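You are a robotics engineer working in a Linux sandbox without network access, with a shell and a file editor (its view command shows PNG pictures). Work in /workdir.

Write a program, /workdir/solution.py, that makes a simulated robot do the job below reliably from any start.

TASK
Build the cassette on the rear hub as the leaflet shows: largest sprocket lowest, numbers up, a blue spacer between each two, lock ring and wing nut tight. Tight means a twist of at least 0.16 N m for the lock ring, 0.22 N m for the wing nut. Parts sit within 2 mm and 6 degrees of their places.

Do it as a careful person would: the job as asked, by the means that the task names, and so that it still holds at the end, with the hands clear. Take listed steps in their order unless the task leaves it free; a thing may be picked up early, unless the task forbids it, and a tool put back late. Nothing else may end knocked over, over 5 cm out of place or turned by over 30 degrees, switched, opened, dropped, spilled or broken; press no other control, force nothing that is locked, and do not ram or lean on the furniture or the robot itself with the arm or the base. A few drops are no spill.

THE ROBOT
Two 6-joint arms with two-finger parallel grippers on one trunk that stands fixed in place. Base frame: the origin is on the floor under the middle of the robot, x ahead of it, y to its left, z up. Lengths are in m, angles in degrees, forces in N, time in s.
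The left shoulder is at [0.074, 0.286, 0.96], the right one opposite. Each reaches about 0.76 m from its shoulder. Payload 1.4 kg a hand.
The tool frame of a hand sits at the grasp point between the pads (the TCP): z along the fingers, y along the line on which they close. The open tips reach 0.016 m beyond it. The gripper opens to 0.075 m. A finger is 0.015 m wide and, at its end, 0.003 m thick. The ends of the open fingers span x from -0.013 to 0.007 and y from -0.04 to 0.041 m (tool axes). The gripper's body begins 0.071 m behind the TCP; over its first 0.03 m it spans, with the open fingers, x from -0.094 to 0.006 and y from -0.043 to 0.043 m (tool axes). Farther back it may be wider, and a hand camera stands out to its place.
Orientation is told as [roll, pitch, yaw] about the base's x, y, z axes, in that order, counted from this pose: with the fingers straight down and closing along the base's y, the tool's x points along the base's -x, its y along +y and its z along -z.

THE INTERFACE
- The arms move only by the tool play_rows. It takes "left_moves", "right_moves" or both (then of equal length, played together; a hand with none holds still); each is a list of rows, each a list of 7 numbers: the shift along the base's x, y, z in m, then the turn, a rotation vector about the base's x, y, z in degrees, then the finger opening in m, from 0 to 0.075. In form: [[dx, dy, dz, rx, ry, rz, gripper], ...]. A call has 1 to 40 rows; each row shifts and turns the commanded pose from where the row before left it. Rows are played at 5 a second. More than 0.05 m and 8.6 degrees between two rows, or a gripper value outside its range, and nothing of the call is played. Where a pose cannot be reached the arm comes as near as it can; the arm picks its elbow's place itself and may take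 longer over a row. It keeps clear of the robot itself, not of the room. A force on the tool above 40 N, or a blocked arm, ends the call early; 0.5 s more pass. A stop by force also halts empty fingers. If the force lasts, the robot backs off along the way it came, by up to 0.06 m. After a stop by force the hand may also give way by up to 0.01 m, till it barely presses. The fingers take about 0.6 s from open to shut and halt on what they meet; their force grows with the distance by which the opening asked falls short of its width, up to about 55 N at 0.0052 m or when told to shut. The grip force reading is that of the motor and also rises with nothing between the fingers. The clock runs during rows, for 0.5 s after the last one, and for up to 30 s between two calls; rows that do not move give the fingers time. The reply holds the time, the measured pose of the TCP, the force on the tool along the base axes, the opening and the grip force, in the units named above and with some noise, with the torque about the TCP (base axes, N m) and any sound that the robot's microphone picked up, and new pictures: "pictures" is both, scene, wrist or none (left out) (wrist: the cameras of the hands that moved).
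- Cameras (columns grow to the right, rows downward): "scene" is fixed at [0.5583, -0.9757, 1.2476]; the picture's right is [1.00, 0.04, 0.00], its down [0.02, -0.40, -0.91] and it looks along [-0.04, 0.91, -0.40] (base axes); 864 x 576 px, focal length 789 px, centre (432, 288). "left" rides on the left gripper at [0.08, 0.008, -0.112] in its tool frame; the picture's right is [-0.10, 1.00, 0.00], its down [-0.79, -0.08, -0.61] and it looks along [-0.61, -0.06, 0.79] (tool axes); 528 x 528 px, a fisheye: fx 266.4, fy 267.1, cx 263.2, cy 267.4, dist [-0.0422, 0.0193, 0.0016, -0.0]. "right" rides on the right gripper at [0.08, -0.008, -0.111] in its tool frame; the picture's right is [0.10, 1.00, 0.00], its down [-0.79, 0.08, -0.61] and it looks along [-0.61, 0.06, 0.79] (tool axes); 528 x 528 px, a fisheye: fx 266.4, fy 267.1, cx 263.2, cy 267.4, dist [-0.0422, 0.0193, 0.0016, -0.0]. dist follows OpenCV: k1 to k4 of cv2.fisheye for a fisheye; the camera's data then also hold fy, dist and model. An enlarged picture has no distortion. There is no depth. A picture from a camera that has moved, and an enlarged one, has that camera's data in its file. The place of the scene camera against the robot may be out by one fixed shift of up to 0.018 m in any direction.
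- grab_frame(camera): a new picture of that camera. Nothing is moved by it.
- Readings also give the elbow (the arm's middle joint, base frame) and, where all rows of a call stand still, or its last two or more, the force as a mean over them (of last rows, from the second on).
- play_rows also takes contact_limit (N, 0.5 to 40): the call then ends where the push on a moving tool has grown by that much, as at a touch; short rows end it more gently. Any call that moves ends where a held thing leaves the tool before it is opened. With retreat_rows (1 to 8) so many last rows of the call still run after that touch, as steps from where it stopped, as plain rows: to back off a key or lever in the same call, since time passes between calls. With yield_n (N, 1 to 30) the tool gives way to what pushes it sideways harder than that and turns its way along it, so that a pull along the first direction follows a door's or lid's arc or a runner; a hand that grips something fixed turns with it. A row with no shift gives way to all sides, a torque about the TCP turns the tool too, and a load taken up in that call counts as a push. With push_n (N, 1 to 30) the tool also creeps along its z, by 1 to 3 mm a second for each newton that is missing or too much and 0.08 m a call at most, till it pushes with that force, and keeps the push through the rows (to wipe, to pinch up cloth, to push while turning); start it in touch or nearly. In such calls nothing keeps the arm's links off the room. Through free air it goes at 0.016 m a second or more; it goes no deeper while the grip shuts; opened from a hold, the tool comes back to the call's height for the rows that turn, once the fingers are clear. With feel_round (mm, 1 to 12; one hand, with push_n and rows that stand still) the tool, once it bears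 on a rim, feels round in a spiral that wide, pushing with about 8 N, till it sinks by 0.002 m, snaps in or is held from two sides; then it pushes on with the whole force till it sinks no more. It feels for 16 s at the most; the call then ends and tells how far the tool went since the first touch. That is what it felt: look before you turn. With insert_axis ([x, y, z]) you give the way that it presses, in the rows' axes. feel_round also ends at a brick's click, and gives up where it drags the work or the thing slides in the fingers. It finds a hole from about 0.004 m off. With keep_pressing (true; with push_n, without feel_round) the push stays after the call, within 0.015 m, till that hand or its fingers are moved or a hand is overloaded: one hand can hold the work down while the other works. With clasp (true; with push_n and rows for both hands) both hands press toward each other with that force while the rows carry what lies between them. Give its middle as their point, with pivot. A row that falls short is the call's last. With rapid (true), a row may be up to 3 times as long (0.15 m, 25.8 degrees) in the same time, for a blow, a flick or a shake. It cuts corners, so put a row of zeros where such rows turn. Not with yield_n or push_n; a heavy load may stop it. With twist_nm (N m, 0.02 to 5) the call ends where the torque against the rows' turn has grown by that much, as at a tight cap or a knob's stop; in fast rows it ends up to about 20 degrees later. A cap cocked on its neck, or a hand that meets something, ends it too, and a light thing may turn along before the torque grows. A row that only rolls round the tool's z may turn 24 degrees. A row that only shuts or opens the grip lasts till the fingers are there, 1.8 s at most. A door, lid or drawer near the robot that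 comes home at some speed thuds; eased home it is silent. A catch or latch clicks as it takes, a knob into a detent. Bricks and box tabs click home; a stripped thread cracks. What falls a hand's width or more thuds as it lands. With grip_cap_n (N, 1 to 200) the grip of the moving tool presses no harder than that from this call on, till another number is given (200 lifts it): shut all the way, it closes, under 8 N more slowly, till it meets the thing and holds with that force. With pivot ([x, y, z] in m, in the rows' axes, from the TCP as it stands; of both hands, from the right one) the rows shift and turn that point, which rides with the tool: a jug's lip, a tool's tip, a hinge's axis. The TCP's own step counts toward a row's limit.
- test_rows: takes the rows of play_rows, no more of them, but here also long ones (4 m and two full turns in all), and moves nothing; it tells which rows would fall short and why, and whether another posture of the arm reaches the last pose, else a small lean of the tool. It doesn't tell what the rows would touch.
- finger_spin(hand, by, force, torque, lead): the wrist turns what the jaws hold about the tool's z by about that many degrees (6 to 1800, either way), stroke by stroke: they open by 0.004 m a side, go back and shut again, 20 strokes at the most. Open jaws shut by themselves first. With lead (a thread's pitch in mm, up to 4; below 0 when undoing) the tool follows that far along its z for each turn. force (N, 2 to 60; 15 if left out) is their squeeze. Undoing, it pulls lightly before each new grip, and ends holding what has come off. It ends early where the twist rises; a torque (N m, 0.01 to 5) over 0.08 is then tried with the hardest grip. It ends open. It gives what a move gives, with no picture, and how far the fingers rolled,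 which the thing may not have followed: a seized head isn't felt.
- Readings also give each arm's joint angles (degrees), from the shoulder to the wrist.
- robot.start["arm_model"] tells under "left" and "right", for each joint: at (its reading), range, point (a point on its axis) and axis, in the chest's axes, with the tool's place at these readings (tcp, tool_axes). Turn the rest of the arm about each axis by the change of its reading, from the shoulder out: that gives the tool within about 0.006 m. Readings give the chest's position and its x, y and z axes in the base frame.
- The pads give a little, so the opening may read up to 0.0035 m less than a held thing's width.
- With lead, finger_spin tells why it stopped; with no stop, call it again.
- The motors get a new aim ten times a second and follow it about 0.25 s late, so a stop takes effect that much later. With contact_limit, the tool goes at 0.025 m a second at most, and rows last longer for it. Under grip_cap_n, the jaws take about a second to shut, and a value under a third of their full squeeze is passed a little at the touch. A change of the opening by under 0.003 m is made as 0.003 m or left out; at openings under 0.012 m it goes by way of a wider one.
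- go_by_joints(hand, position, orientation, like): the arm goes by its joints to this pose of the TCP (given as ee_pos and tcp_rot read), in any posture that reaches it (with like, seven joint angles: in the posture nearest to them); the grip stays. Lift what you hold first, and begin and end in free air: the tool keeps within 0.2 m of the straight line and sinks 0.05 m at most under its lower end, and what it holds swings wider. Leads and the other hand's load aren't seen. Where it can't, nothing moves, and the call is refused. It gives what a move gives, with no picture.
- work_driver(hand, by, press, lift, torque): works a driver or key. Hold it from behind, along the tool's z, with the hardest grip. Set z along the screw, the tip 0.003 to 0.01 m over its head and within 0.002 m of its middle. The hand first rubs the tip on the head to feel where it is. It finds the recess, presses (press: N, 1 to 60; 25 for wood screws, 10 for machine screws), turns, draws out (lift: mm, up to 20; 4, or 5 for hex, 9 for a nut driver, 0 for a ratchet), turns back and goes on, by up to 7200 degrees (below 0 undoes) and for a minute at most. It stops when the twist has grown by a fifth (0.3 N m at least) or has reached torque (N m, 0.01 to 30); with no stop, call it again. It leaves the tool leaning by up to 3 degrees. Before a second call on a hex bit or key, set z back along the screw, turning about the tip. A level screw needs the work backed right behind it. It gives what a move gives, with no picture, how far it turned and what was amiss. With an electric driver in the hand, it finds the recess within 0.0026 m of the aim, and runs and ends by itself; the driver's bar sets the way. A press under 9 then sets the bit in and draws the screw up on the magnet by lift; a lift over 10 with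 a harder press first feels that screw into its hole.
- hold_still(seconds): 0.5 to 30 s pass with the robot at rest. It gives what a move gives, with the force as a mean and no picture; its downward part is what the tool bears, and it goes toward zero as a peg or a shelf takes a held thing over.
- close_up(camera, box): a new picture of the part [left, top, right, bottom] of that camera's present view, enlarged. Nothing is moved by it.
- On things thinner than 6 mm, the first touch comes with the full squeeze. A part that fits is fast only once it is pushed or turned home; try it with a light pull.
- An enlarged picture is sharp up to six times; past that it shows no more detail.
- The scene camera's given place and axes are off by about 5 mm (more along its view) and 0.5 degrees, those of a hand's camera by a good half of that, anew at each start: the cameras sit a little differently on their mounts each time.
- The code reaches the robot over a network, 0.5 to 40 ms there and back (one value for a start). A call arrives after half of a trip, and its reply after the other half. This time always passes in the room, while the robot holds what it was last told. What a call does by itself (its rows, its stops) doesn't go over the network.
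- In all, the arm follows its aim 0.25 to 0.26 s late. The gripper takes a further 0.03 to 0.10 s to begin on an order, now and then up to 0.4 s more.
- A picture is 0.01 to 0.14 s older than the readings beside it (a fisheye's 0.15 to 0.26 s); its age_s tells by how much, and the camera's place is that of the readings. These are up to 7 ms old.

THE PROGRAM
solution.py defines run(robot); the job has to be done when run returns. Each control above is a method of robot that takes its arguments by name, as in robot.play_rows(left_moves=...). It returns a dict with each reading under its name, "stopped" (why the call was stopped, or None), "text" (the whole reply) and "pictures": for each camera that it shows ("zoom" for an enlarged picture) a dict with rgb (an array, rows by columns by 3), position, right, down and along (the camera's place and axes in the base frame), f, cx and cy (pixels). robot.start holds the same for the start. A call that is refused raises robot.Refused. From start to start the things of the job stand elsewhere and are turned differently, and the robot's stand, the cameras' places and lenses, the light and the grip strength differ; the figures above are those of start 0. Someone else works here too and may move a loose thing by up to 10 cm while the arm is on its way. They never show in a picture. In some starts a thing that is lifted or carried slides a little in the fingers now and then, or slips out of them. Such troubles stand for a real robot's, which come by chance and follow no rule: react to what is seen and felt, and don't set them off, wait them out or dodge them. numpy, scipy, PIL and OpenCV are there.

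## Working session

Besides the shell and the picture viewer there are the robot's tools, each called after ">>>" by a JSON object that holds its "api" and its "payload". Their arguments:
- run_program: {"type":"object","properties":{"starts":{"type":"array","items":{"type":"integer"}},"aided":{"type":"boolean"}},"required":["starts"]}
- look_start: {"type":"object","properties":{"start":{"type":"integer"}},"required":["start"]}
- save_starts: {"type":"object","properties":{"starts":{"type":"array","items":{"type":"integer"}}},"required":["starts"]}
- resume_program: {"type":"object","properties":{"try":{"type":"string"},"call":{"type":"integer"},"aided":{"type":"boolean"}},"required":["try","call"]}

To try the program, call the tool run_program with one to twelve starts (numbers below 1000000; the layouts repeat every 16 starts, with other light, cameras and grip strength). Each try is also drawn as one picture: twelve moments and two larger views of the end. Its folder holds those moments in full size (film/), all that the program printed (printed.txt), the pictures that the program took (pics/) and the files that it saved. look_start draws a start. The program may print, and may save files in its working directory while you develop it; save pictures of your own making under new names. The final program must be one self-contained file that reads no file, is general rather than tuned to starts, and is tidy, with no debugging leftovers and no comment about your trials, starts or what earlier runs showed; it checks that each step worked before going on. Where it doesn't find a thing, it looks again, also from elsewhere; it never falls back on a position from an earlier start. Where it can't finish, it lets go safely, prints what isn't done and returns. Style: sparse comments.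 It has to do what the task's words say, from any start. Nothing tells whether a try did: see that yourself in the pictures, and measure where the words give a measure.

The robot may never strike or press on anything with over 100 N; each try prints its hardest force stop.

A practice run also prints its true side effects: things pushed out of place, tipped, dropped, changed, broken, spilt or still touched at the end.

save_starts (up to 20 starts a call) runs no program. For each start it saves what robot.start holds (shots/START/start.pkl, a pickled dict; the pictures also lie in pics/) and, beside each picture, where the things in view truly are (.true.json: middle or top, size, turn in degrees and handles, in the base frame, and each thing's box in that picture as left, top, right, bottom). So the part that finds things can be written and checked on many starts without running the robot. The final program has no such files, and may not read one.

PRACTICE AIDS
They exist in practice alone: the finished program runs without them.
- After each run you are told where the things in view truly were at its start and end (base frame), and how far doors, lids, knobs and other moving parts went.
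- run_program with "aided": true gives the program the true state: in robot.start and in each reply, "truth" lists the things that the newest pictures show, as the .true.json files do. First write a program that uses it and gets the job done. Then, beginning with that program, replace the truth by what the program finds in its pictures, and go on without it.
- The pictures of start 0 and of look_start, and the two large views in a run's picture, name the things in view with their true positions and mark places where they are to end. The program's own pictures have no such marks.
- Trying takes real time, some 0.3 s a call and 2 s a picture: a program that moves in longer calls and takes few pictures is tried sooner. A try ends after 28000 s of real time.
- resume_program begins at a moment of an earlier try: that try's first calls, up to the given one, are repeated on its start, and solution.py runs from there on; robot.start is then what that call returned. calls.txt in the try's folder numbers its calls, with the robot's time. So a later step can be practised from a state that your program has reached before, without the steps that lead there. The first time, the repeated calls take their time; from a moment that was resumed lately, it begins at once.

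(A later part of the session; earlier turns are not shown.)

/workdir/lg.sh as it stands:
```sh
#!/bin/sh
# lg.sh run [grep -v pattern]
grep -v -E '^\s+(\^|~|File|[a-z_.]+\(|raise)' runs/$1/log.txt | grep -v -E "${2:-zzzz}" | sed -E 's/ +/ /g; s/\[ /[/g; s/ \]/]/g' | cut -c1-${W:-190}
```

```bash
cd /workdir && cat src/h_job.py src/i_fit.py
```

```text
# ---------------------------------------------------------------- fetching a part

ABOVE = 0.045


class Carrier(Bench):
    """The arms disagree by millimetres, so each keeps its own pose of the hub: its site."""

    def __init__(self, robot):
        super().__init__(robot)
        self.arm = self.part = self.hold = self.held = self.source = self.last_seen = None
        self.yaw, self.slant, self.sites, self.clearings = 0.0, 0.0, {}, []

    @property
    def site(self):
        return self.sites.get(self.arm.name, self.hub)

    def dip(self):
        """How far the fingertips may reach below the part where it lies."""
        part = self.part
        if not part.raised:
            return 0.0
        if is_wide(part):
            return 4.5 * MM
        return 2 * MM if part.name == "spacer" else 2.5 * MM if part.seat > -4 * MM or part.disturbed else 3 * MM

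    def best_grasp(self, pose, onward, senses=(1,)):
        """The easiest way to take the part at a pose and go on with it: (arm, pose, hold, how), or None."""
        part, dip, best = self.part, self.dip(), (np.inf, None)
        leans = range(60, 93, 4) if pose.tilt > 60 else range(28 if is_wide(part) or part.period == 180 else 16, 77, 4)
        for lean, arm in itertools.product(leans, self.arms.values()):
            if lean < best[0]:
                room = self.room(arm, part, alone=True)
                if norm(pose.p[:2] - self.hub.p[:2]) > 0.03:
                    room.table = (pose @ part.hull)[:, 2].min() - dip - 3 * MM
                grasps = [(way, hold) for way in part.either_way_up(pose) for sense in senses
                          for hold in holds_from_above(part, way, sense * lean, dip)]
                cost, grasp = easiest(arm, room, [([way @ hold.tool, (way @ hold.tool).shifted(ABOVE * Z)], hold.opening,
                                                   (way, hold)) for way, hold in grasps])
                if grasp:
                    more, how = onward(arm, *grasp)
                    best = min(best, (lean + max(cost, more), (arm, *grasp, how)), key=lambda b: b[0])
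        return best[1]

    def onto_hub(self, arm, _, hold):
        """The strain of holding the part over the hub, and its turn and slant there."""
        part = self.part
        turns = np.arange(0, 360, SPLINE if isinstance(part, Sprocket) else 10)
        for slant in (0,) if part.mouth or hold.by_faces else range(0, 25, 6):
            tool = Pose(R=rot(-slant * hold.tool.R[:, 1])) @ hold.tool
            choices = [([self.hub @ flat(z * Z, yaw) @ tool for z in (ABOVE, part.mouth + 6 * MM)], hold.opening, yaw)
                       for yaw in turns]
            cost, yaw = easiest(arm, Room(self.table, [], []), choices)
            if cost < np.inf:
                return cost + slant + (25 if slant and not is_wide(part) else 0), (yaw, slant)
        return np.inf, None

    def plan(self):
        """Chooses arm and hold for bringing the part to the hub; tells whether there are any."""
        grasp = self.best_grasp(self.part.pose, self.onto_hub)
        if grasp:
            self.arm, self.part.pose, self.hold, (self.yaw, self.slant) = grasp
        return grasp is not None

    def move_within_reach(self):
        """Puts the part down again, turned or where another one lay, so that an arm can bring it to the hub."""
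        part = self.part
        middle = part.pose @ part.middle
        for turn, place in itertools.product((0, 50, -50, 100, -100, 150, -150), [middle] + self.clearings):
            move = flat(np.r_[place[:2], 0], turn) @ Pose(np.r_[-middle[:2], 0])

            def onward(arm, pose, hold):
                tool = move @ pose @ hold.tool
                return easiest(arm, self.room(arm, part, alone=True), [([tool, tool.shifted(ABOVE * Z)], hold.opening, 0)])

            senses = (1, -1) if isinstance(part, Tall) else (1,)
            grasp = self.best_grasp(move @ part.pose, self.onto_hub) and self.best_grasp(part.pose, onward, senses)
            if grasp:
                self.arm, part.pose, self.hold, _ = grasp
                self.pick()
                return self.put_down(move @ self.source)
        raise Failed(f"no arm can bring the {part.name} to the hub")

    def find_again(self):
        """Finds the part from above the place where it was seen."""
        arm, part = self.arm, self.part
        view = arm.close_up(part.pose @ part.hull, 0.035)
        for radius, tilt in ((0.016, 3), (0.035, 10)):
            fit = part.find([view], part.turned(part.pose, 15), radius, tilt, [arm.blind()])
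            if fit.score > GOOD and part.has_colour(view, fit.pose):
                twins = [p for p in self.parts if p.name == part.name and p.pose is not None and p not in self.built]
                min(twins, key=lambda p: norm(p.pose.p - fit.pose.p)).pose = part.pose
                part.pose = part.nearest(fit.pose, part.pose)
                return
        self.lose_sight()
        raise Failed(f"the {part.name} is not where it was")

    def lose_sight(self):
        part = self.part
        self.last_seen, part.pose, part.disturbed, part.raised = part.pose.p, None, True, False

    def look_closely(self, pose, radius, tilt):
        arm, part = self.arm, self.part
        view = arm.close_up(pose @ part.hull, radius + 3 * MM)
        return locate([view], part.shape, [pose], radius, (tilt, tilt, 2 if part.period else 0.01), [arm.blind()])

    def touch_down(self, tool):
        """Lowers the fingertips onto what the part lies on."""
        arm = self.arm
        for _ in range(2):
            arm.settle(tool.shifted(3 * MM * Z), along=1.0 * MM)
            high = arm.read.p[2] - arm.aim.p[2]
            if high < 2.5 * MM:
                break
            tool = tool.shifted((high + 3 * MM) * Z)
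        arm.glide(bent(arm.base, tool, -2.5 * Z, tool.p), 0.06)

    def pick(self):
        arm, part, hold = self.arm, self.part, self.hold
        arm.grip(hold.opening)
        self.go(arm, (part.pose @ hold.tool).shifted(ABOVE * Z))
        self.find_again()
        on_stand = part.raised and not part.disturbed
        if on_stand and part.pose.tilt < 6:
            part.pose = arm.learn_tilt(part.pose, 0.04 / part.radius)
        arm.glide((part.pose @ hold.tool).shifted(0.012 * Z))
        fit = self.look_closely(part.pose, 5 * MM, 2)
        log('close', '%.2f' % fit.score, brief(part.pose.inv @ fit.pose))
        if fit.score < GOOD:
            raise Failed(f"the {part.name} has moved")
        part.pose = self.source = fit.pose
        tool = part.pose @ hold.tool
        if part.raised or (tool @ CORNER)[2] > part.pose.p[2] + MM:
            arm.settle(tool, along=1.0 * MM, tries=8)
        else:
            self.touch_down(tool)
        self.held = arm.pose.inv @ part.pose
        arm.grip(0, hold.force)
        if abs(arm.width + 1.5 * MM - hold.width) > 5 * MM:
            raise Failed(f"the fingers missed the {part.name}")
        if on_stand:
            self.stands.append((*part.pose.p[:2], part.radius, 0, part.pose.p[2]))
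        elif not part.disturbed:
            self.clearings.append(part.pose @ part.middle)
        self.lose_sight()
        arm.load = self.held @ part.hull
        arm.glide(tool.shifted(ABOVE * Z), 0.3)
        self.see_held(arm.close_up(arm.pose @ arm.load, 8 * MM), [])

    def put_down(self, pose):
        """Sets the held part down at a pose."""
        arm, part, tool = self.arm, self.part, pose @ self.held.inv
        self.go(arm, tool.shifted(ABOVE * Z))
        arm.settle(tool.shifted(3 * MM * Z), 1.0 * MM, 1.5 * MM)
        arm.glide(tool, 0.1)
        part.pose, part.raised = arm.pose @ self.held, any(norm(pose.p[:2] - stand[:2]) < MM for stand in self.stands)
        self.stands = [stand for stand in self.stands if norm(pose.p[:2] - stand[:2]) > MM]
        arm.release(self.hold.opening)
        arm.glide(tool.shifted(ABOVE * Z))

    def see_held(self, view, others):
        """Finds how the part sits in the fingers."""
        arm, part = self.arm, self.part
        guess, slack, others = arm.pose @ self.held, (4, 4, 2 if part.period else 0.01), [arm.blind(), *others]
        fit = locate([view], part.shape, [guess], 4 * MM, slack, others)
        if fit.score < 0.6:
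            swung = [guess.turned(a * arm.pose.R[:, 1], arm.pose @ PAD) for a in range(-15, 16, 3)]
            fit = max(fit, locate([view], part.shape, swung, 6 * MM, slack, others, tries=8), key=lambda fit: fit.score)
        log('  held', '%.2f' % fit.score, brief(guess.inv @ fit.pose), 'w %.1f' % (arm.width * 1000), 'corner', (fit.pose.inv @ arm.pose @ CORNER) * 1000)
        if fit.score < 0.4:
            raise Failed(f"the {part.name} is not in the fingers")
        self.held = arm.pose.inv @ fit.pose

    def tool_for(self, pose):
        """The tool's pose that brings the held part to a pose in the hub's frame."""
        return self.site @ pose @ self.held.inv

    def see_site(self, view, radius, pose):
        """Finds the hub with the working hand's camera, past the part at this pose."""
        arm, slack = self.arm, 2 if radius > 8 * MM else 0.5
        fit = locate([view], self.stack(), [self.site], radius, [slack] * 3, [arm.blind(), (self.part.shape, pose)], tries=5)
        log('  site', '%.2f' % fit.score, brief(self.site.inv @ fit.pose))
        if fit.score < 0.3:
            raise Failed("the hub is not where it was")
        self.sites[arm.name] = fit.pose

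    def sight(self, radius=5 * MM):
        """The held part's pose in the hub's frame."""
        arm = self.arm
        arm.rest()
        view = arm.close_up(np.vstack([arm.pose @ arm.load, self.site @ HEAD]), radius)
        self.see_held(view, [(self.stack(), self.site)])
        self.see_site(view, radius, arm.pose @ self.held)
        log('    at', brief(self.site.inv @ arm.pose @ self.held), arm.force)
        return self.site.inv @ arm.pose @ self.held

    def at(self, height):
        pose = flat(height * Z, self.yaw)
        return pose @ Pose(R=rot(-self.slant * self.hold.tool.R[:, 1])) if self.slant else pose

    def bring(self):
        self.go(self.arm, self.tool_for(self.at(ABOVE)))
        self.sight(0.012 if self.arm.name in self.sites else 0.03)


# ---------------------------------------------------------------- putting a part on the hub

def ramp(first, *legs):
    """Rows of numbers that run from one set to the next; a leg ends with its count of rows."""
    rows = [first]
    for *values, count in legs:
        rows += list(np.linspace(rows[-1], values, count + 1)[1:])
    return rows[1:]


class Fitter(Carrier):
    def floor(self, radius):
        """The height of the topmost fitted part that reaches beyond a radius."""
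        return max((p.seat + p.height for p in self.built if p.radius > radius), default=-1.0)

    def pushing(self, pose, force):
        """Where to send the tool so that the part, held back at a pose, pushes with a force; both in the hub's frame."""
        return bent(self.arm.base, self.tool_for(pose), self.site.R @ force, self.site @ pose.p)

    def hook(self, out, tilt, bias):
        """Dips one side of the bore past the mouth, draws it out against the wall there and levels it."""
        def tool(back, height, share, pull, press):
            pose = self.at(self.part.mouth + height * MM).shifted(bias - back * MM * out)
            return self.pushing(pose.turned(share * tilt * np.cross(out, Z)), pull * out - press * Z)

        self.arm.settle(tool(4, 6, 1, 0, 0), 1.2 * MM, 3 * MM, 3)
        self.arm.trace([tool(*row) for row in ramp(
            (4, 5, 1, 0, 0), (4, 0, 1, 0, 0, 2), (4, 0, 1, 0, 2, 3), (0, 0, 1, 0, 2, 3), (0, 0, 1, 2.5, 2, 3),
            (0, -1, 0.4, 2.5, 2, 4), (0, -2, 0, 1.5, 2, 3), (0, -4, 0, 0, 2, 4))])

    def press(self, height):
        """Presses the part down from a height, rocking it a little."""
        self.arm.trace([self.pushing(self.at(height).turned(rock * axis), -force * Z) for force, rock, axis in
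                        [(2, 0, X), (3, 0, X)] + [(4, 1.2, axis) for axis in RING] + [(4, 0, X), (2, 0, X)]])

    def slide_on(self, sight, out):
        """Gets the held part's bore over the mouth and lowers it as far as there is room for the fingers."""
        arm, part, bias = self.arm, self.part, np.zeros(3)
        under = self.hold.under if self.hold.by_faces else -(self.held.inv @ CORNER)[2]
        lowest = max(part.thread.start if part.thread else part.seat, self.floor(part.radius + MM) + under)
        deep, most = max(part.mouth - 2.5 * MM, lowest + 1.3 * MM), 3.5 if lowest > part.mouth - 4 * MM else 9
        arm.glide(self.tool_for(self.at(part.mouth + 0.011)))
        sight()
        for attempt in range(10):
            self.hook(out, min(most + 1.5 * (attempt % 2), 7 + 2 * (attempt % 3)), bias)
            found = sight()
            if deep < found.p[2] < part.mouth + 0.7 * MM and norm(found.p[:2]) < 1.2 * MM or deep < found.p[2] < part.mouth - MM:
                self.press(found.p[2])
                found = sight()
            if found.p[2] < deep and found.tilt < 5 or found.p[2] < part.mouth - 5 * MM:
                arm.glide(self.tool_for(self.at(lowest + MM)), 0.3)
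                arm.settle(arm.target, 3 * MM, 2 * MM, 3)
                return
            log('  MISS', attempt)
            bias = np.clip(0.7 * bias - 0.5 * found.p * [1, 1, 0], -2.5 * MM, 2.5 * MM)
            arm.glide(self.tool_for(self.at(part.mouth + 8 * MM)), 0.15)
        raise Failed(f"the {part.name} does not go on")

    def set_on(self):
        """Lowers a threaded part level onto its thread."""
        arm, part = self.arm, self.part
        for attempt in range(6):
            arm.glide(self.tool_for(self.at(part.mouth + 8 * MM)))
            for _ in range(4):
                if norm(self.sight().p[:2]) < 0.8 * MM:
                    break
                arm.settle(self.tool_for(self.at(part.mouth + 5 * MM)), 0.7 * MM, 2 * MM, 3)
            arm.trace([self.pushing(self.at(part.mouth + height * MM), -press * Z)
                       for height, press in ramp((4, 0), (0, 0, 3), (0, 2.5, 4), (0, 1, 2))])
            found = self.sight()
            if found.p[2] < part.mouth + 1.3 * MM and norm(found.p[:2]) < 1.5 * MM:
                return
            log('  MISS', attempt)
        raise Failed(f"the {part.name} does not go on")

    def let_go(self):
        arm = self.arm
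        arm.release(self.hold.opening)
        arm.glide(arm.target.shifted(Z * (self.tool_for(self.at(ABOVE + 0.01)).p[2] - arm.target.p[2])), 0.4)

    def watch(self):
        eye = self.arms["left"]
        if eye.opening < 0.06:
            eye.grip(OPEN)
        if norm(eye.aim.p - self.post.p) > MM:
            self.go(eye, eye.corrected(self.post))

    def observe(self, guesses, radius, slack):
        """The part's pose in the hub's frame, as the left camera sees it from its post, or None."""
        eye, arm, part, stack = self.arms["left"], self.arms["right"], self.part, self.stack()
        arm.rest()
        eye.rest()
        hub = eye.pose @ eye.read.inv @ self.hub_by_readings
        view = eye.close_up(hub @ np.vstack([HEAD, guesses[0] @ part.hull]), 0.01)
        hands = [eye.blind(), (hand_shape(arm.width), hub @ self.sites.get("right", self.hub).inv @ arm.pose)]
        fit = locate([view], part.shape, [hub @ g for g in guesses], radius, slack, [*hands, (stack, hub)], tries=5)
        under = locate([view], stack, [hub], 4 * MM, (0.01, 0.01, 0.3), [*hands, (part.shape, fit.pose)], rise=0.002 * MM)
        log('  eye', '%.2f %.2f' % (fit.score, under.score), brief(under.pose.inv @ fit.pose), 'hub', (hub.inv @ under.pose).p * 1000, arm.force)
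        return under.pose.inv @ fit.pose if fit.score > GOOD and part.has_colour(view, fit.pose) else None

    def on_axis(self, pose, camera=None):
        """The pose slid toward the hub's axis along the line of sight, as far as that may be out."""
        eye = self.arms["left"]
        ray = unit(pose.p - (self.hub_by_readings.inv @ (eye.read @ eye.mount).p if camera is None else camera))
        return pose.shifted(ray * np.clip(-(pose.p[:2] @ ray[:2]) / (ray[:2] @ ray[:2]), -4 * MM, 4 * MM))
```

```bash
cd /workdir && cat src/j_wide.py src/k_screw.py src/m_build.py devhead.py exp/e21.py
```

```text
# ---------------------------------------------------------------- plates wider than the jaws

class Plater(Fitter):
    """A finger in its bore keeps a plate off the freehub, so it is hung there and taken again by its faces."""

    def hanging(self, turn, tilt=None):
        """The plate as it hangs on the axle or leans on the stack, low side toward a turn in the hub's frame."""
        tilt = tilt or np.degrees(np.arcsin(np.clip(-self.floor(0.03) / (self.part.radius + 9 * MM), 0, sin(47.5))))
        return flat(6 * MM * heading(turn) - 0.13 * MM * tilt * Z, self.yaw).turned(tilt * heading(turn + 90))

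    def plan_side(self):
        """The way, in the hub's frame, that the hand which takes the hanging part is to point."""
        arm, part = self.arms["right"], self.part
        ahead = azimuth(self.hub.p - arm.base) - self.hub.yaw
        if not is_wide(part):
            return (ahead + azimuth(self.hub.p - self.arms["left"].base) - self.hub.yaw) / 2
        choices = [([self.hub @ pose @ face_hold(part, turn - self.yaw).tool
                     for pose in (self.hanging(turn), flat(0 * Z, self.yaw))], 0.03, turn)
                   for turn in ahead + np.arange(-20, 51, 5)]
        turn = easiest(arm, Room(self.table, [], []), choices)[1]
        if turn is None:
            raise Failed("the right hand cannot lie level at the hub")
        return turn

    def hang(self):
        arm, side = self.arm, self.plan_side()
        goal = self.at(self.hold.under + (3 + 12 * sin(self.slant)) * MM).shifted(5.5 * MM * heading(side))
        arm.glide(self.tool_for(goal.shifted(8 * MM * Z)))
        self.sight()
        arm.settle(self.tool_for(goal), 1.2 * MM)
        self.let_go()
        self.slant = 0.0
        return self.hanging(side)

    def follow_plate(self):
        """The pose, in the hub's frame, of the plate that the right hand holds by its faces."""
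        self.arm.rest()
        guess = self.site.inv @ self.arm.pose @ self.held
        found = self.observe([guess], 6 * MM, (4, 4, 3)) or self.observe(
            [guess.turned(tilt * axis) for axis in RING for tilt in (0, 3, 6, 9)], 0.012, (4, 4, 5))
        if found is None:
            raise Failed(f"the {self.part.name} is not in the fingers")
        self.held = self.arm.pose.inv @ self.site @ found
        return found

    def take_by_faces(self, pose):
        arm = self.arm = self.arms["right"]
        part, room = self.part, Room(self.table, [], [])
        holds = [face_hold(part, turn) for turn in range(0, 360, 5)]
        hold = self.hold = easiest(arm, room, [([self.site @ pose @ h.tool], 0.03, h) for h in holds
                                               if (pose @ h.tool).R[2, 2] < -0.6 * sin(pose.tilt)])[1]
        if hold is None:
            raise Failed(f"the {part.name} hangs out of reach")
        self.yaw, self.slant = self.onto_hub(arm, pose, hold)[1] or (pose.yaw - wrap(pose.yaw, SPLINE), 0.0)

        def back(distance):
            return self.site @ pose @ hold.tool @ Pose(-distance * Z)

        arm.grip(0.024)
        self.loose = [self.hub @ pose @ part.hull]
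        self.go(arm, back(0.075))
        self.loose = []
        for radius, distance in ((0.015 if "right" in self.sites else 0.03, 0.035), (6 * MM, 0)):
            self.see_site(arm.close_up(self.site @ HEAD, radius + 0.01), radius, self.site @ pose)
            arm.settle(back(distance), 2.5 * MM, 3 * MM)
        arm.grip(0, hold.force)
        log('  w %.1f' % (arm.width * 1000))
        self.held = arm.pose.inv @ self.site @ pose
        arm.load = self.held @ part.hull

    def level(self):
        """Lifts the plate off the freehub's top, levels it and turns it to the splines."""
        pose = self.follow_plate()
        clear = flat(3 * MM * unit(pose.R[:, 2] * [1, 1, 0]) + 0.012 * Z, pose.yaw)
        for start, end in ((pose, clear), (clear, self.at(0.011))):
            self.arm.follow([self.tool_for(between(start, end, t)) for t in np.linspace(0, 1, 8)], 0.6)
            self.arm.settle(self.arm.target, 3 * MM, 3 * MM)

    def draw_out(self):
        arm = self.arm
        arm.release(self.hold.opening)
        arm.glide(arm.target @ Pose(-0.075 * Z), 0.3)

    def lay_on(self, pose):
        self.take_by_faces(pose)
        self.level()
        self.slide_on(self.follow_plate, -unit((self.at(0) @ self.hold.tool).R[:, 2] * [1, 1, 0]))
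        self.follow_plate()
        self.draw_out()


# ---------------------------------------------------------------- threads

class Screwer(Plater):
    def plan_strokes(self):
        """The arm and lean for the longest strokes, and how the hand points at their ends, in the hub's frame."""
        part, best = self.part, (0,)
        for arm, lean in itertools.product(self.arms.values(), range(10, 61, 5)):
            ahead, tool, half = azimuth(self.hub.p - arm.base) - self.hub.yaw, cross_hold(part, 0, lean).tool, 0
            while half < 95 and inverse(arm.base, self.hub @ flat(part.seat * Z, ahead + half + 5) @ tool)[1] > 5:
                half += 5
            gain = 2 * half if part.period < 180 else 90 * ((2 * half - 5) // 90) + half / 5
            if gain > 30:
                best = max(best, (gain - lean / 2 + 30, arm, lean, ahead + half, ahead - half), key=lambda b: b[0])
        if not best[0]:
            raise Failed(f"no arm can turn the {part.name}")
        return best[1:]

    def see_on_thread(self, pose, radius):
        """Looks between the open fingers at the part on its thread; gives its pose in the hub's frame."""
        arm, part = self.arm, self.part
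        view = arm.close_up(self.site @ np.vstack([HEAD, pose @ part.hull]), radius)
        self.see_site(view, radius, self.site @ pose)
        guesses = [self.site @ turn for turn in part.turned(pose, 25)]
        fit = locate([view], part.shape, guesses, 3 * MM, (2, 2, 5), [arm.blind(), (self.stack(), self.site)])
        found = self.on_axis(self.site.inv @ part.nearest(fit.pose, self.site @ pose), self.site.inv @ view.pose.p)
        log('  thread', '%.2f' % fit.score, brief(found))
        if fit.score < 0.4 or not self.is_on_thread(found):
            raise Failed(f"the {part.name} is not on its thread")
        return flat(found.p[2] * Z, found.yaw)

    def is_on_thread(self, pose):
        return norm(pose.p[:2]) < 1.8 * MM and pose.tilt < 5 and pose.p[2] < self.part.thread.start + 1.2 * MM

    def twist(self, pose, angle, rate, limit):
        """Turns the gripped part clockwise; gives how far the fingers went, and whether the twist stopped them."""
        arm, before = self.arm, self.arm.read
        path = [self.site @ flat(pose.p - a / 360 * self.part.thread.pitch * Z, pose.yaw - a) @ self.hold.tool
                for a in np.linspace(0, angle, int(angle / rate) + 2)[1:]]
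        arm.trace(path, twist_nm=limit)
        turned = -wrap((flat(0 * Z) @ Pose(R=arm.read.R @ before.R.T)).yaw + angle / 2) + angle / 2
        log('  twist', '%.0f of %.0f' % (turned, angle), arm.stopped, arm.force, arm.torque, 'w %.1f' % (arm.width * 1000))
        return turned, "torque" in (arm.stopped or "")

    def screw(self, pose):
        """Runs the part down its thread stroke by stroke and tightens it; gives its pose in the hub's frame."""
        part, (_, pitch, tight) = self.part, self.part.thread
        self.arm, lean, first, last = self.plan_strokes()
        arm, opening, stops, pointing = self.arm, 2 * part.shape.radius + 0.016, 0, None
        log('STROKES', arm.name, lean, first - last)

        def tool(turn, grip=0):
            return self.site @ flat(pose.p, turn - grip) @ cross_hold(part, grip, lean).tool

        arm.grip(opening)
        self.loose = [self.hub @ pose @ part.hull]
        self.go(arm, tool(first).shifted(0.03 * Z))
        self.loose = []
        pose = self.see_on_thread(pose, 0.012 if arm.name in self.sites else 0.03)
        arm.glide(tool(first))
        for _ in range(60):
            start = first - (first - pose.yaw) % 90 if part.period == 180 else first
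            if stops:
                start = start - 90 if start - 90 > last + 30 else start
            grip = int(round(start - pose.yaw)) % 360 if part.period == 180 else 0
            arm.follow([tool(turn, grip) for turn in np.linspace(pointing or first, start, 12)])
            pose = self.see_on_thread(pose, 5 * MM)
            pose = pose if part.period == 180 else flat(pose.p, start)
            self.hold = cross_hold(part, grip, lean)
            arm.settle(self.site @ pose @ self.hold.tool, 1.3 * MM, 1.8 * MM, 3)
            arm.grip(0, 45 if stops else 22)
            angle = start - last
            turned, stopped = self.twist(pose, angle, 1.5, tight + 0.12) if stops else self.twist(pose, angle, 7, 0.15)
            arm.grip(opening)
            pointing, pose = start - turned, flat(pose.p - turned / 360 * pitch * Z, pose.yaw - turned)
            stops = stops + 1 if stopped else 0
            if stops > 2 and pose.p[2] < part.seat + 1.2 * MM:
                arm.glide(arm.target.shifted(ABOVE * Z))
                return pose
        raise Failed(f"the {part.name} does not get tight")


# ---------------------------------------------------------------- the job

class Builder(Screwer):
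    def fetch(self):
        """Takes the part from where it lies and lets it go on the hub; gives the pose that it should have there."""
        part = self.part
        if not self.plan():
            self.move_within_reach()
            return None
        log('=====', part.name, self.arm.name, 'lean %.0f' % np.degrees(np.arccos(-self.hold.tool.R[2, 2])), 'yaw', self.yaw, 'slant', self.slant)
        self.pick()
        self.bring()
        if is_wide(part) or self.slant:
            return self.hang()
        if part.name == "lock ring":
            self.set_on()
        else:
            self.slide_on(self.sight, unit(self.site.R.T @ (self.site.p - self.arm.base) * [1, 1, 0]))
        self.let_go()
        return self.at(part.thread.start if part.thread else part.seat)

    def places_to_look(self):
        """Sets of poses that the part may have on the hub, the likeliest first."""
        part = self.part
        if self.expected:
            yield [self.expected]
        if part.thread:
            yield [turn for z in (part.seat, part.thread.start) for turn in part.turned(flat(z * Z), apart=2.5 * MM)]
        for sides in (range(-45, 46, 9), range(54, 180, 12), range(180, 307, 12)) if not part.mouth else ():
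            side, tilt = self.plan_side(), self.hanging(0).tilt
            yield [self.hanging(side + turn, tilt + more) for turn in sides for more in (-5, 0, 5, 10) if tilt + more < 53]
        yield [flat(z * Z, self.yaw).turned(10 * axis) for z in np.linspace(part.seat, part.mouth, 5) for axis in (0 * Z, *RING)]

    def inspect(self):
        """The part's pose in the hub's frame, or None if it is not on the hub."""
        self.watch()
        for guesses in self.places_to_look():
            found = self.observe(guesses, 7 * MM, (4, 4, 5))
            if found and self.on_axis(found).p[2] > self.part.seat - 2 * MM:
                return found
        return None

    def advance(self):
        """Takes the next step with the part; tells whether it is in its place."""
        part = self.part
        if part.pose is not None:
            self.expected = self.fetch()
            return False
        found = self.inspect()
        if found is None:
            log('NOT ON HUB')
            self.survey(self.last_seen)
            return False
        centred = self.on_axis(found)
        log('SEAT', part.name, brief(centred.shifted(-part.seat * Z)))
        if part.thread and self.is_on_thread(centred):
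            centred = self.screw(flat(centred.p[2] * Z, centred.yaw))
        elif part.thread or abs(centred.p[2] - part.seat) > 1.3 * MM or centred.tilt > 3.5:
            self.expected = found
            if is_wide(part):
                self.lay_on(found)
                self.expected = self.at(part.seat)
            else:
                part.pose = self.hub @ found
                part.raised = part.height < 5 * MM and found.p[2] - self.floor(part.radius) > 4.5 * MM
            return False
        part.pose = self.hub @ flat(part.seat * Z, centred.yaw)
        return True

    def free_hand(self):
        """Lets go of whatever is held, where that does no harm, and draws back."""
        arm = self.arm
        if arm is None:
            return
        arm.rest_aim()
        if len(arm.load) and self.hold.by_faces:
            return self.draw_out()
        if len(arm.load) and arm.width > self.hold.width - 8 * MM:
            at = self.site.inv @ arm.pose @ self.held
            if at.p[2] > AXLE_TOP + 5 * MM or norm(at.p[:2]) > 0.02:
                return self.put_down(self.source)
        arm.release(max(arm.opening, self.hold.opening))
        arm.glide(arm.target.shifted(ABOVE * Z), 0.3)

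    def mount(self, part):
        self.part, self.expected, failures, clear = part, None, 0, True
        for _ in range(24):
            try:
                if not clear:
                    self.free_hand()
                    clear = True
                if self.advance():
                    self.built.append(part)
                    return
            except Failed as trouble:
                log('TROUBLE', trouble)
                failures, clear = failures + 1, False
                if failures > 5:
                    raise
        raise Failed(f"the {part.name} does not stay in its place")

    def stand_back(self):
        for move in (self.free_hand, *[functools.partial(self.park, arm) for arm in self.arms.values()]):
            try:
                move()
            except Failed as trouble:
                print("Cannot stand back:", trouble)


def run(robot):
    builder = Builder(robot)
    try:
        builder.survey()
        for part in builder.parts:
            builder.mount(part)
        print("The cassette is built.")
    except Exception as trouble:
        print(f"Stopped: {trouble}. Not done:", ", ".join(part.name for part in builder.parts[len(builder.built):]))
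    builder.stand_back()


# ---- dev helpers
import pickle, io, sys, base64, zlib, time, traceback
np.set_printoptions(precision=2, suppress=True, linewidth=200)
_known = {}; _first = {}
_log = open('log.txt', 'w'); _pics = {}; _keepalive = []
class Counting:
    def __init__(self, robot): self.__dict__.update(r=robot, n=0, k=0, clock=0, start=robot.start, Refused=robot.Refused, last=None)
    def __getattr__(self, name):
        f = getattr(self.r, name)
        def call(**k):
            self.n += 1; r = f(**k); self.clock = r.get('clock', self.clock); self.last = r
            for p in (r.get('pictures') or {}).values(): self.k += 1; _pics[id(p['rgb'])] = (self.k, p['rgb'])
            for old in list(_pics)[:-30]: del _pics[old]
            for t in r.get('truth') or []:
                c = np.array(t['centre']); known = _known.setdefault(t['name'], [])
                if (c[2] < .785 or 'hub' in t['name']) and not any(norm(c - k) < .005 for k in known):
                    if self.clock > 50 and not any(abs(c[2] - .763) < .003 and _first.get(t['name'], 0) < (7 if t['name'] == 'spacer' else 1) for _ in [0]): log('TRUTH', t['name'], c * 1000, t.get('yaw'))
                    known.append(c); _first[t['name']] = _first.get(t['name'], 0) + 1
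            if r.get('stopped'): log('   STOPPED', name, r['stopped'])
            if 'ound' in r.get('text', '') and 'sound' in r.get('text', '').lower(): log('   SOUND', [l for l in r['text'].split('\n') if 'sound' in l.lower()])
            return r
        return call
ROBOT = None
def log(*a): print('[p%d %.1fs]' % (ROBOT.k, ROBOT.clock) if ROBOT else '', *a, file=_log, flush=True)
def brief(p): return '%s yaw %.1f tilt %s' % (p.p * 1000, p.yaw, rotvec(swing(Z, p.R[:, 2]))[:2])
class Pk(pickle.Pickler):
    def persistent_id(self, o):
        if isinstance(o, type) and globals().get(o.__name__) is o: return ('cls', o.__name__)
        if isinstance(o, Counting): return ('robot', 0)
        if isinstance(o, np.ndarray) and o.ndim == 3 and o.dtype == np.uint8: return ('pic', _pics.get(id(o), (0,))[0])
_recf = open('rec.pkl', 'wb'); _rec = Pk(_recf)
def record(tag, **k):
    d = dict(tag=tag, n=ROBOT.n, **k); _rec.dump(d); _recf.flush()
_locate = locate
def locate(views, shape, guess, *a, **k):
    f = _locate(views, shape, guess, *a, **k)
    fr = sys._getframe(1); record('locate', where=fr.f_code.co_name + '<' + fr.f_back.f_code.co_name, views=[slim(v) for v in views], shape=shape, guess=guess, a=a, k=k, pose=f.pose, score=f.score)
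    return f
def slim(v):
    d = dict(v.__dict__); d['rgb'] = _pics.get(id(v.rgb), (0,))[0]; d.pop('smooth'); return d
def dev_start(robot):
    global ROBOT
    ROBOT = Counting(robot); return ROBOT
def true_pose(robot, name):
    t = [t for t in robot.start['truth'] if name in t['name']][0]
    return flat([*t['centre'][:2], t['foot_top_z'][0]], t['yaw'])
def state(b):
    for p in b.parts: log('   ', p.name, brief(p.pose) if p.pose is not None else None)
    log('    hub', brief(b.hub) if b.hub is not None else None, [a.offset[3:] for a in b.arms.values()])
def dump_state(b, name='state.pkl'):
    d = dict(parts=[None if p.pose is None else (p.pose.p, p.pose.R) for p in b.parts], hub=None if b.hub is None else (b.hub.p, b.hub.R), built=len(b.built),
             arms={n: dict(base=a.base, offset=a.offset, tilt_info=a.tilt_info, tilt_sum=a.tilt_sum, mount=(a.mount.p, a.mount.R), given=(a.given_mount.p, a.given_mount.R), mount_score=a.mount_score,
                           lens={k: v for k, v in a.lens.items() if k != 'rgb'}, read=(a.read.p, a.read.R), aim=(a.aim.p, a.aim.R), opening=a.opening, width=a.width) for n, a in b.arms.items()}, n=ROBOT.n)
    pickle.dump(d, open(name, 'wb'))
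DEV_EYE = False
class Ck(pickle.Pickler):
    def persistent_id(self, o):
        if isinstance(o, type) and globals().get(o.__name__) is o: return ('cls', o.__name__)
        if isinstance(o, Counting): return ('robot', 0)
        if isinstance(o, Part): return ('part', self.parts.index(o))
        if isinstance(o, np.ndarray) and o.ndim == 3 and o.dtype == np.uint8: return ('zeros', o.shape)
def checkpoint(b, tag):
    f = io.BytesIO(); p = Ck(f); p.parts = b.parts
    p.dump((b.__dict__, [(q.pose, (q.disturbed, q.raised)) for q in b.parts], ROBOT.n))
    open('ck_%d_%s.pkl' % (ROBOT.n, tag.replace(' ', '')), 'wb').write(f.getvalue()); log('CK', ROBOT.n, tag)
def restore(cls, data=None):
    best = None
    for k, c in enumerate([data] if data else [base64.b64decode(c) for c in CK]):
        parts = all_parts()
        class U(pickle.Unpickler):
            def persistent_load(self, k): return {'cls': lambda: globals()[k[1]], 'robot': lambda: ROBOT, 'part': lambda: parts[k[1]], 'zeros': lambda: np.zeros(k[1], np.uint8)}[k[0]]()
        d, ps, n = U(io.BytesIO(c)).load()
        e = sum(norm(a.read.p - ROBOT.start[h + '_ee_pos']) for h, a in d['arms'].items())
        if best is None or e < best[0]: best = e, d, ps, n, parts
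    e, d, ps, n, parts = best
    b = cls(RealStart(d)); b.__dict__.update(d)
    for q, (pose, (q.disturbed, q.raised)) in zip(parts, ps): q.pose = pose
    ROBOT.n = n; ROBOT.k = int('zoom' in (ROBOT.start.get('pictures') or {})); ROBOT.clock = ROBOT.start.get('clock', 0)
    return b
class RealStart:
    def __init__(self, d):
        self.start = dict(ROBOT.start, pictures={h: a.lens for h, a in d['arms'].items()})
        self.start.setdefault('chest position', np.zeros(3)); self.start.setdefault('chest axes', np.eye(3))
        for h in HANDS:
            for k, v in (('_tcp_rot', [0, 0, 0]), ('_ee_pos', [.3, 0, 1]), ('_width', .07), ('_wrist_force', [0] * 3), ('_wrist_torque', [0] * 3)): self.start.setdefault(h + k, v)
CK = []
def run(robot):
    robot=dev_start(robot); b=restore(Builder) if CK else Builder(robot)
    try:
        if b.hub is None: b.survey()
        for p in b.parts[len(b.built):UPTO]:
            checkpoint(b,'p%d'%len(b.built))
            b.mount(p)
        checkpoint(b,'p%d'%len(b.built))
    except Exception: log(traceback.format_exc())
    log('RESULT',len(b.built))
    b.stand_back()
UPTO=20
```

```bash
cd /workdir && for s in 209 217; do echo "######## $s"; python3 sm.py 040_start$s; done
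```

```text
######## 209

p86 94s spoke guard left lean 36 yaw 70  | <p88 TRUTH spoke guard [584. 414. 762.] -95.0> (0.7 -0.1 50.6) (-2.3 3.1 26.2) SEAT p92(-3.7 3.7 29.0 t48) <p95 TRUTH rear hub [550.  50. 834.] -90.0> <p95 TRUTH rear hub [557.  45. 832.] -82.0> eye?0.18 eye?0.30 <p97 TROUBLE the spoke guard is not in the fingers> SEAT p98(-5.9 13.9 32.0 t48) eye?0.16 eye?0.27 <p103 TROUBLE the spoke guard is not in the fingers> <p103 TRUTH spoke guard [435.  34. 741.] 25.0> eye?0.20 eye?0.21 eye?0.24 eye?0.27 eye?0.21 <p108 NOT ON HUB> 
p129 256s spoke guard left lean 36 yaw 70  | <p131 TRUTH spoke guard [435.  38. 776.] 27.0> held p132 0.92 t5 <p132 TRUTH spoke guard [534. 124. 774.] 51.0> <p132 STOPPED play_rows stopped in row 9 (left hand): the held thing left the tool; the commande> <p132 TROUBLE stopped in row 9 (left hand): the held thing left the tool; the commanded pose is > eye?0.20 eye?0.23 eye?0.24 eye?0.32 eye?0.22 <p137 NOT ON HUB> <p233 TROUBLE cannot find the spoke guard> eye?0.20 eye?0.23 eye?0.23 eye?0.30 eye?0.23 <p238 NOT ON HUB> <p334 TROUBLE cannot find the spoke guard> eye?0.19 eye?0.25 eye?0.23 eye?0.31 eye?0.24 <p339 NOT ON HUB> <p435 TROUBLE cannot find the spoke guard> <p435 Traceback (most recent call last):> 
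<run_path>.Failed: cannot find the spoke guard <p435 RESULT 0>
######## 217

p59 66s spoke guard left lean 28 yaw 40  | held p63 0.93 t6 (-5.6 -1.1 49.6 t6) (-4.0 0.6 22.9) SEAT p65(-3.6 3.5 28.5 t48) SEAT p72(-0.1 0.1 -0.2 t0) 
p72 154s 32-tooth sprocket left lean 28 yaw 320.0  | <p74 STOPPED play_rows stopped in row 4 (left hand): the held thing left the tool; the commande> <p74 TROUBLE stopped in row 4 (left hand): the held thing left the tool; the commanded pose is > eye?0.14 eye?0.18 eye?0.20 eye?0.17 <p78 NOT ON HUB> <p83 TROUBLE no arm can bring the 32-tooth sprocket to the hub> <p83 TROUBLE no arm can bring the 32-tooth sprocket to the hub> <p83 TROUBLE no arm can bring the 32-tooth sprocket to the hub> <p83 TROUBLE no arm can bring the 32-tooth sprocket to the hub> <p83 TROUBLE no arm can bring the 32-tooth sprocket to the hub> <p83 Traceback (most recent call last):> 
<run_path>.Failed: no arm can bring the 32-tooth sprocket to the hub <p83 RESULT 1>
```

```bash
cd /workdir && for s in 208 210 213 214 215 216; do echo "######## $s"; grep -E "RESULT|TROUBLE|NOT ON|Failed" runs/040_start$s/log.txt | cut -c1-150; done
```

```text
######## 208
[p253 1810.7s] TROUBLE the fingers missed the wing nut
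[p254 1817.8s] TROUBLE the wing nut is not where it was
[p256 1822.5s] NOT ON HUB
[p263 1859.2s] TROUBLE the fingers missed the wing nut
[p264 1864.5s] TROUBLE the wing nut is not where it was
[p266 1869.8s] NOT ON HUB
[p273 1905.5s] TROUBLE the fingers missed the wing nut
[p274 1911.7s] TROUBLE the wing nut is not where it was
    raise Failed(f"the {part.name} is not where it was")
<run_path>.Failed: the wing nut is not where it was
[p274 1911.7s] RESULT 19
######## 210
[p151 794.4s] TROUBLE the fingers missed the 18-tooth sprocket
[p153 811.2s] TROUBLE the fingers missed the 18-tooth sprocket
[p155 827.8s] TROUBLE the fingers missed the 18-tooth sprocket
[p157 843.7s] TROUBLE the fingers missed the 18-tooth sprocket
[p159 859.8s] TROUBLE the fingers missed the 18-tooth sprocket
[p161 875.5s] TROUBLE the fingers missed the 18-tooth sprocket
    raise Failed(f"the fingers missed the {part.name}")
<run_path>.Failed: the fingers missed the 18-tooth sprocket
[p161 875.5s] RESULT 9
######## 213
[p90 281.4s] TROUBLE stopped in row 4 (left hand): the held thing left the tool; the commanded pose is now the measured one
[p94 291.7s] NOT ON HUB
[p194 1051.0s] TROUBLE stopped in row 5 (left hand): the held thing left the tool; the commanded pose is now the measured one
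[p198 1059.0s] NOT ON HUB
[p262 1635.5s] TROUBLE the fingers missed the sleeve
[p264 1651.1s] TROUBLE the fingers missed the sleeve
[p266 1659.0s] TROUBLE the sleeve has moved
[p268 1666.6s] TROUBLE the sleeve has moved
[p270 1674.2s] TROUBLE the sleeve has moved
[p271 1681.2s] TROUBLE the sleeve is not where it was
    raise Failed(f"the {part.name} is not where it was")
<run_path>.Failed: the sleeve is not where it was
[p271 1681.2s] RESULT 17
######## 214
[p136 689.2s] TROUBLE stopped in row 5 (right hand): the held thing left the tool; the commanded pose is now the measured one
[p140 693.4s] NOT ON HUB
[p145 710.2s] TROUBLE no arm can bring the 21-tooth sprocket to the hub
[p145 715.0s] TROUBLE no arm can bring the 21-tooth sprocket to the hub
[p145 719.3s] TROUBLE no arm can bring the 21-tooth sprocket to the hub
[p145 722.9s] TROUBLE no arm can bring the 21-tooth sprocket to the hub
[p145 727.3s] TROUBLE no arm can bring the 21-tooth sprocket to the hub
    raise Failed(f"no arm can bring the {part.name} to the hub")
<run_path>.Failed: no arm can bring the 21-tooth sprocket to the hub
[p145 727.3s] RESULT 7
######## 215
[p80 182.4s] NOT ON HUB
[p176 311.4s] TROUBLE cannot find the 32-tooth sprocket
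[p181 317.2s] NOT ON HUB
[p277 443.2s] TROUBLE cannot find the 32-tooth sprocket
[p282 449.8s] NOT ON HUB
[p378 573.8s] TROUBLE cannot find the 32-tooth sprocket
[p383 580.4s] NOT ON HUB
[p479 707.7s] TROUBLE cannot find the 32-tooth sprocket
[p484 714.3s] NOT ON HUB
[p580 838.4s] TROUBLE cannot find the 32-tooth sprocket
[p585 844.3s] NOT ON HUB
[p681 971.3s] TROUBLE cannot find the 32-tooth sprocket
    raise Failed("cannot find the " + ", ".join(lost))
<run_path>.Failed: cannot find the 32-tooth sprocket
[p681 971.3s] RESULT 1
######## 216
[p137 647.7s] TROUBLE the fingers missed the 21-tooth sprocket
[p251 1595.2s] TROUBLE the fingers missed the wing nut
[p252 1601.1s] TROUBLE the wing nut is not where it was
[p254 1605.9s] NOT ON HUB
[p261 1629.0s] TROUBLE stopped in row 5 (right hand): the held thing left the tool; the commanded pose is now the measured one
[p263 1632.6s] NOT ON HUB
[p303 1672.4s] TROUBLE no arm can bring the wing nut to the hub
[p303 1677.3s] TROUBLE no arm can bring the wing nut to the hub
[p303 1680.1s] TROUBLE no arm can bring the wing nut to the hub
    raise Failed(f"no arm can bring the {part.name} to the hub")
<run_path>.Failed: no arm can bring the wing nut to the hub
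[p303 1680.1s] RESULT 19
```

```bash
cd /workdir && W=170 ./lg.sh 040_start209 'settle| site ' | sed -n 1,60p
```

```text
[p86 94.6s] CK 127 p0
[p86 94.6s] ===== spoke guard left lean 36 yaw 70 slant 0
[p88 102.6s] close 0.95 [0.58 0.17 -0.66] yaw -0.0 tilt [-0.05 0.17]
[p88 108.8s] TRUTH spoke guard [584. 414. 762.] -95.0
[p89 111.0s] held 0.90 [2.35 3.15 0.82] yaw 0.0 tilt [0. 0.46] w 49.1 corner [-10.99 40.32 -4.92]
[p90 116.1s] held 0.91 [0.1 -0.14 -0.11] yaw -0.0 tilt [-0.04 0.] w 49.1 corner [-11.09 40.46 -4.78]
[p90 116.1s] at [0.73 -0.13 50.58] yaw 69.2 tilt [0.51 -0.28] [-2.6 2.9 -1.4]
[p91 118.6s] held 0.93 [-0.11 0.11 0.07] yaw 0.0 tilt [0.03 0.01] w 49.1 corner [-10.98 40.35 -4.88]
[p91 118.6s] at [-2.33 3.07 26.19] yaw 69.7 tilt [0.89 -0.51] [0.2 -0.5 -0.1]
[p92 132.7s] eye 0.88 0.77 [-4.25 3.12 -8.3] yaw 71.2 tilt [-16.38 -45.67] hub [-2.72 1.83 -0.] [-2.4 -0.3 -1.]
[p92 132.7s] SEAT spoke guard [-3.69 3.68 29.04] yaw 71.2 tilt [-16.38 -45.67]
[p94 144.1s] w 1.3
[p95 144.8s] eye 0.89 0.76 [-4.25 3.07 -8.25] yaw 71.3 tilt [-15.84 -44.87] hub [-2.7 1.94 -0.] [-2.2 -1.5 -0.2]
[p95 150.6s] TRUTH rear hub [550. 50. 834.] -90.0
[p95 154.5s] TRUTH rear hub [557. 45. 832.] -82.0
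[p96 171.5s] eye 0.18 0.14 [-6.1 3.3 12.81] yaw 100.6 tilt [-0.32 0.29] hub [0.66 1.15 -0.] [-6.1 -8.6 0.9]
[p97 171.5s] eye 0.30 0.16 [-5.58 6.2 16.08] yaw 100.4 tilt [2.81 5.8] hub [0. 6.9 0.] [-6.1 -8.6 0.9]
[p97 171.5s] TROUBLE the spoke guard is not in the fingers
[p98 179.8s] eye 0.87 0.26 [-3.79 16.24 -8.53] yaw 75.2 tilt [-7.59 -47.56] hub [2.83 1.12 -0.] [2.1 0.4 -1.9]
[p98 179.8s] SEAT spoke guard [-5.91 13.94 31.97] yaw 75.2 tilt [-7.59 -47.56]
[p100 194.3s] w 1.3
[p101 195.0s] eye 0.84 0.30 [-4.65 15.55 -7.9] yaw 74.2 tilt [-9.79 -46.51] hub [3.51 1.94 -0.] [-1.4 1. 1.8]
[p102 214.8s] eye 0.16 0.15 [-15.97 -18.44 15.44] yaw 104.0 tilt [-2.26 0.31] hub [1.19 -5.18 -0.] [0.1 0. -0.6]
[p103 214.8s] eye 0.27 0.20 [-27.27 -6.89 31.91] yaw 104.0 tilt [-6.09 0.01] hub [2.76 5.62 0.] [0.1 0. -0.6]
[p103 214.8s] TROUBLE the spoke guard is not in the fingers
[p103 222.6s] TRUTH spoke guard [435. 34. 741.] 25.0
[p104 223.3s] eye 0.20 0.31 [-7.98 9.35 -17.1] yaw 74.7 tilt [-8.81 -47.12] hub [5.26 3.49 -0.] [1.7 0.3 -0.7]
[p105 223.3s] eye 0.21 0.33 [-18.37 -4.69 -6.87] yaw 99.9 tilt [17.83 -45.31] hub [5.4 3.49 -0.] [1.7 0.3 -0.7]
[p106 223.3s] eye 0.24 0.33 [-15.53 -4.55 -11.71] yaw 101.0 tilt [32.38 -31.35] hub [4.95 3.13 -0.] [1.7 0.3 -0.7]
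[p107 223.3s] eye 0.27 0.18 [-3.43 2.82 -3.69] yaw 100.1 tilt [-51.49 -6.31] hub [4.98 3.15 -0.] [1.7 0.3 -0.7]
[p108 223.3s] eye 0.21 0.20 [-3.51 9.77 -3.08] yaw 99.5 tilt [5.68 9.33] hub [6.62 4.81 0.] [1.7 0.3 -0.7]
[p108 223.3s] NOT ON HUB
[p129 256.2s] ===== spoke guard left lean 36 yaw 70 slant 0
[p131 264.0s] close 0.94 [-0.74 -1.95 -1.29] yaw -0.0 tilt [-0.21 -0.21]
[p131 270.2s] TRUTH spoke guard [435. 38. 776.] 27.0
[p132 271.7s] held 0.92 [2.48 2.51 -0.8] yaw 0.0 tilt [-0.56 5.05] w 46.8 corner [-10.48 41.54 1.14]
[p132 274.7s] TRUTH spoke guard [534. 124. 774.] 51.0
[p132 274.7s] STOPPED play_rows stopped in row 9 (left hand): the held thing left the tool; the commanded pose is now the measured one
[p132 274.7s] TROUBLE stopped in row 9 (left hand): the held thing left the tool; the commanded pose is now the measured one
[p133 280.1s] eye 0.20 0.31 [-11.32 15.36 -8.57] yaw 76.2 tilt [-4.93 -47.44] hub [4.9 2.38 -0.] [-0.6 -0.6 -0.6]
[p134 280.1s] eye 0.23 0.32 [-16.84 -2.68 -6.99] yaw 69.2 tilt [14.75 -43.19] hub [3.65 0.87 -0.] [-0.6 -0.6 -0.6]
[p135 280.1s] eye 0.24 0.33 [-16.5 -6.53 -7.37] yaw 70.8 tilt [32. -31.57] hub [3.64 0.8 -0.] [-0.6 -0.6 -0.6]
[p136 280.1s] eye 0.32 0.19 [1.98 6.33 -5.52] yaw 69.7 tilt [-51.35 -5.21] hub [2.31 -0.62 -0.] [-0.6 -0.6 -0.6]
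[p137 280.1s] eye 0.22 0.19 [0.7 6.49 -1.38] yaw 69.9 tilt [0.91 9.47] hub [2.88 7.25 -0.] [-0.6 -0.6 -0.6]
[p137 280.1s] NOT ON HUB
[p233 380.1s] TROUBLE cannot find the spoke guard
[p234 387.3s] eye 0.20 0.22 [-8.56 19.91 -11.18] yaw 76.4 tilt [-4.56 -48.45] hub [4.19 -0.74 0.] [-1.6 1.1 -1.]
[p235 387.3s] eye 0.23 0.23 [-17.72 -2.73 -7.97] yaw 70.1 tilt [16.66 -41.18] hub [6.52 0.79 0.] [-1.6 1.1 -1.]
[p236 387.3s] eye 0.23 0.25 [-15.72 -4.75 -9.1] yaw 69.7 tilt [23.8 -41.78] hub [5.13 -0.55 -0.] [-1.6 1.1 -1.]
[p237 387.3s] eye 0.30 0.40 [-0.51 -8.89 -4.2] yaw 69.7 tilt [-51.55 -5.24] hub [3.65 12.28 -0.] [-1.6 1.1 -1.]
[p238 387.3s] eye 0.23 0.17 [7.86 17.34 -4.4] yaw 69.7 tilt [-1.21 6.47] hub [0.71 -0.43 0.] [-1.6 1.1 -1.]
[p238 387.3s] NOT ON HUB
[p334 492.4s] TROUBLE cannot find the spoke guard
[p335 498.9s] eye 0.19 0.62 [-5.48 -0.23 -4.51] yaw 74.8 tilt [-8.73 -48.53] hub [4.02 12.23 -0.] [-2.5 0. -1.4]
[p336 498.9s] eye 0.25 0.26 [-8.8 -3.52 -6.41] yaw 70.0 tilt [16.71 -41.98] hub [-2.8 0.07 -0.] [-2.5 0. -1.4]
[p337 498.9s] eye 0.23 0.24 [-20.32 -3.21 -8.34] yaw 70.6 tilt [34.96 -36.1] hub [6.35 0.43 0.] [-2.5 0. -1.4]
[p338 498.9s] eye 0.31 0.41 [-0.33 -9.58 -3.18] yaw 69.7 tilt [-51.7 -5.33] hub [3.95 12.34 -0.] [-2.5 0. -1.4]
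[p339 498.9s] eye 0.24 0.19 [3.75 10.47 -4.53] yaw 69.8 tilt [-2.52 6.04] hub [4.68 6.15 0.] [-2.5 0. -1.4]
[p339 498.9s] NOT ON HUB
[p435 605.2s] TROUBLE cannot find the spoke guard
```

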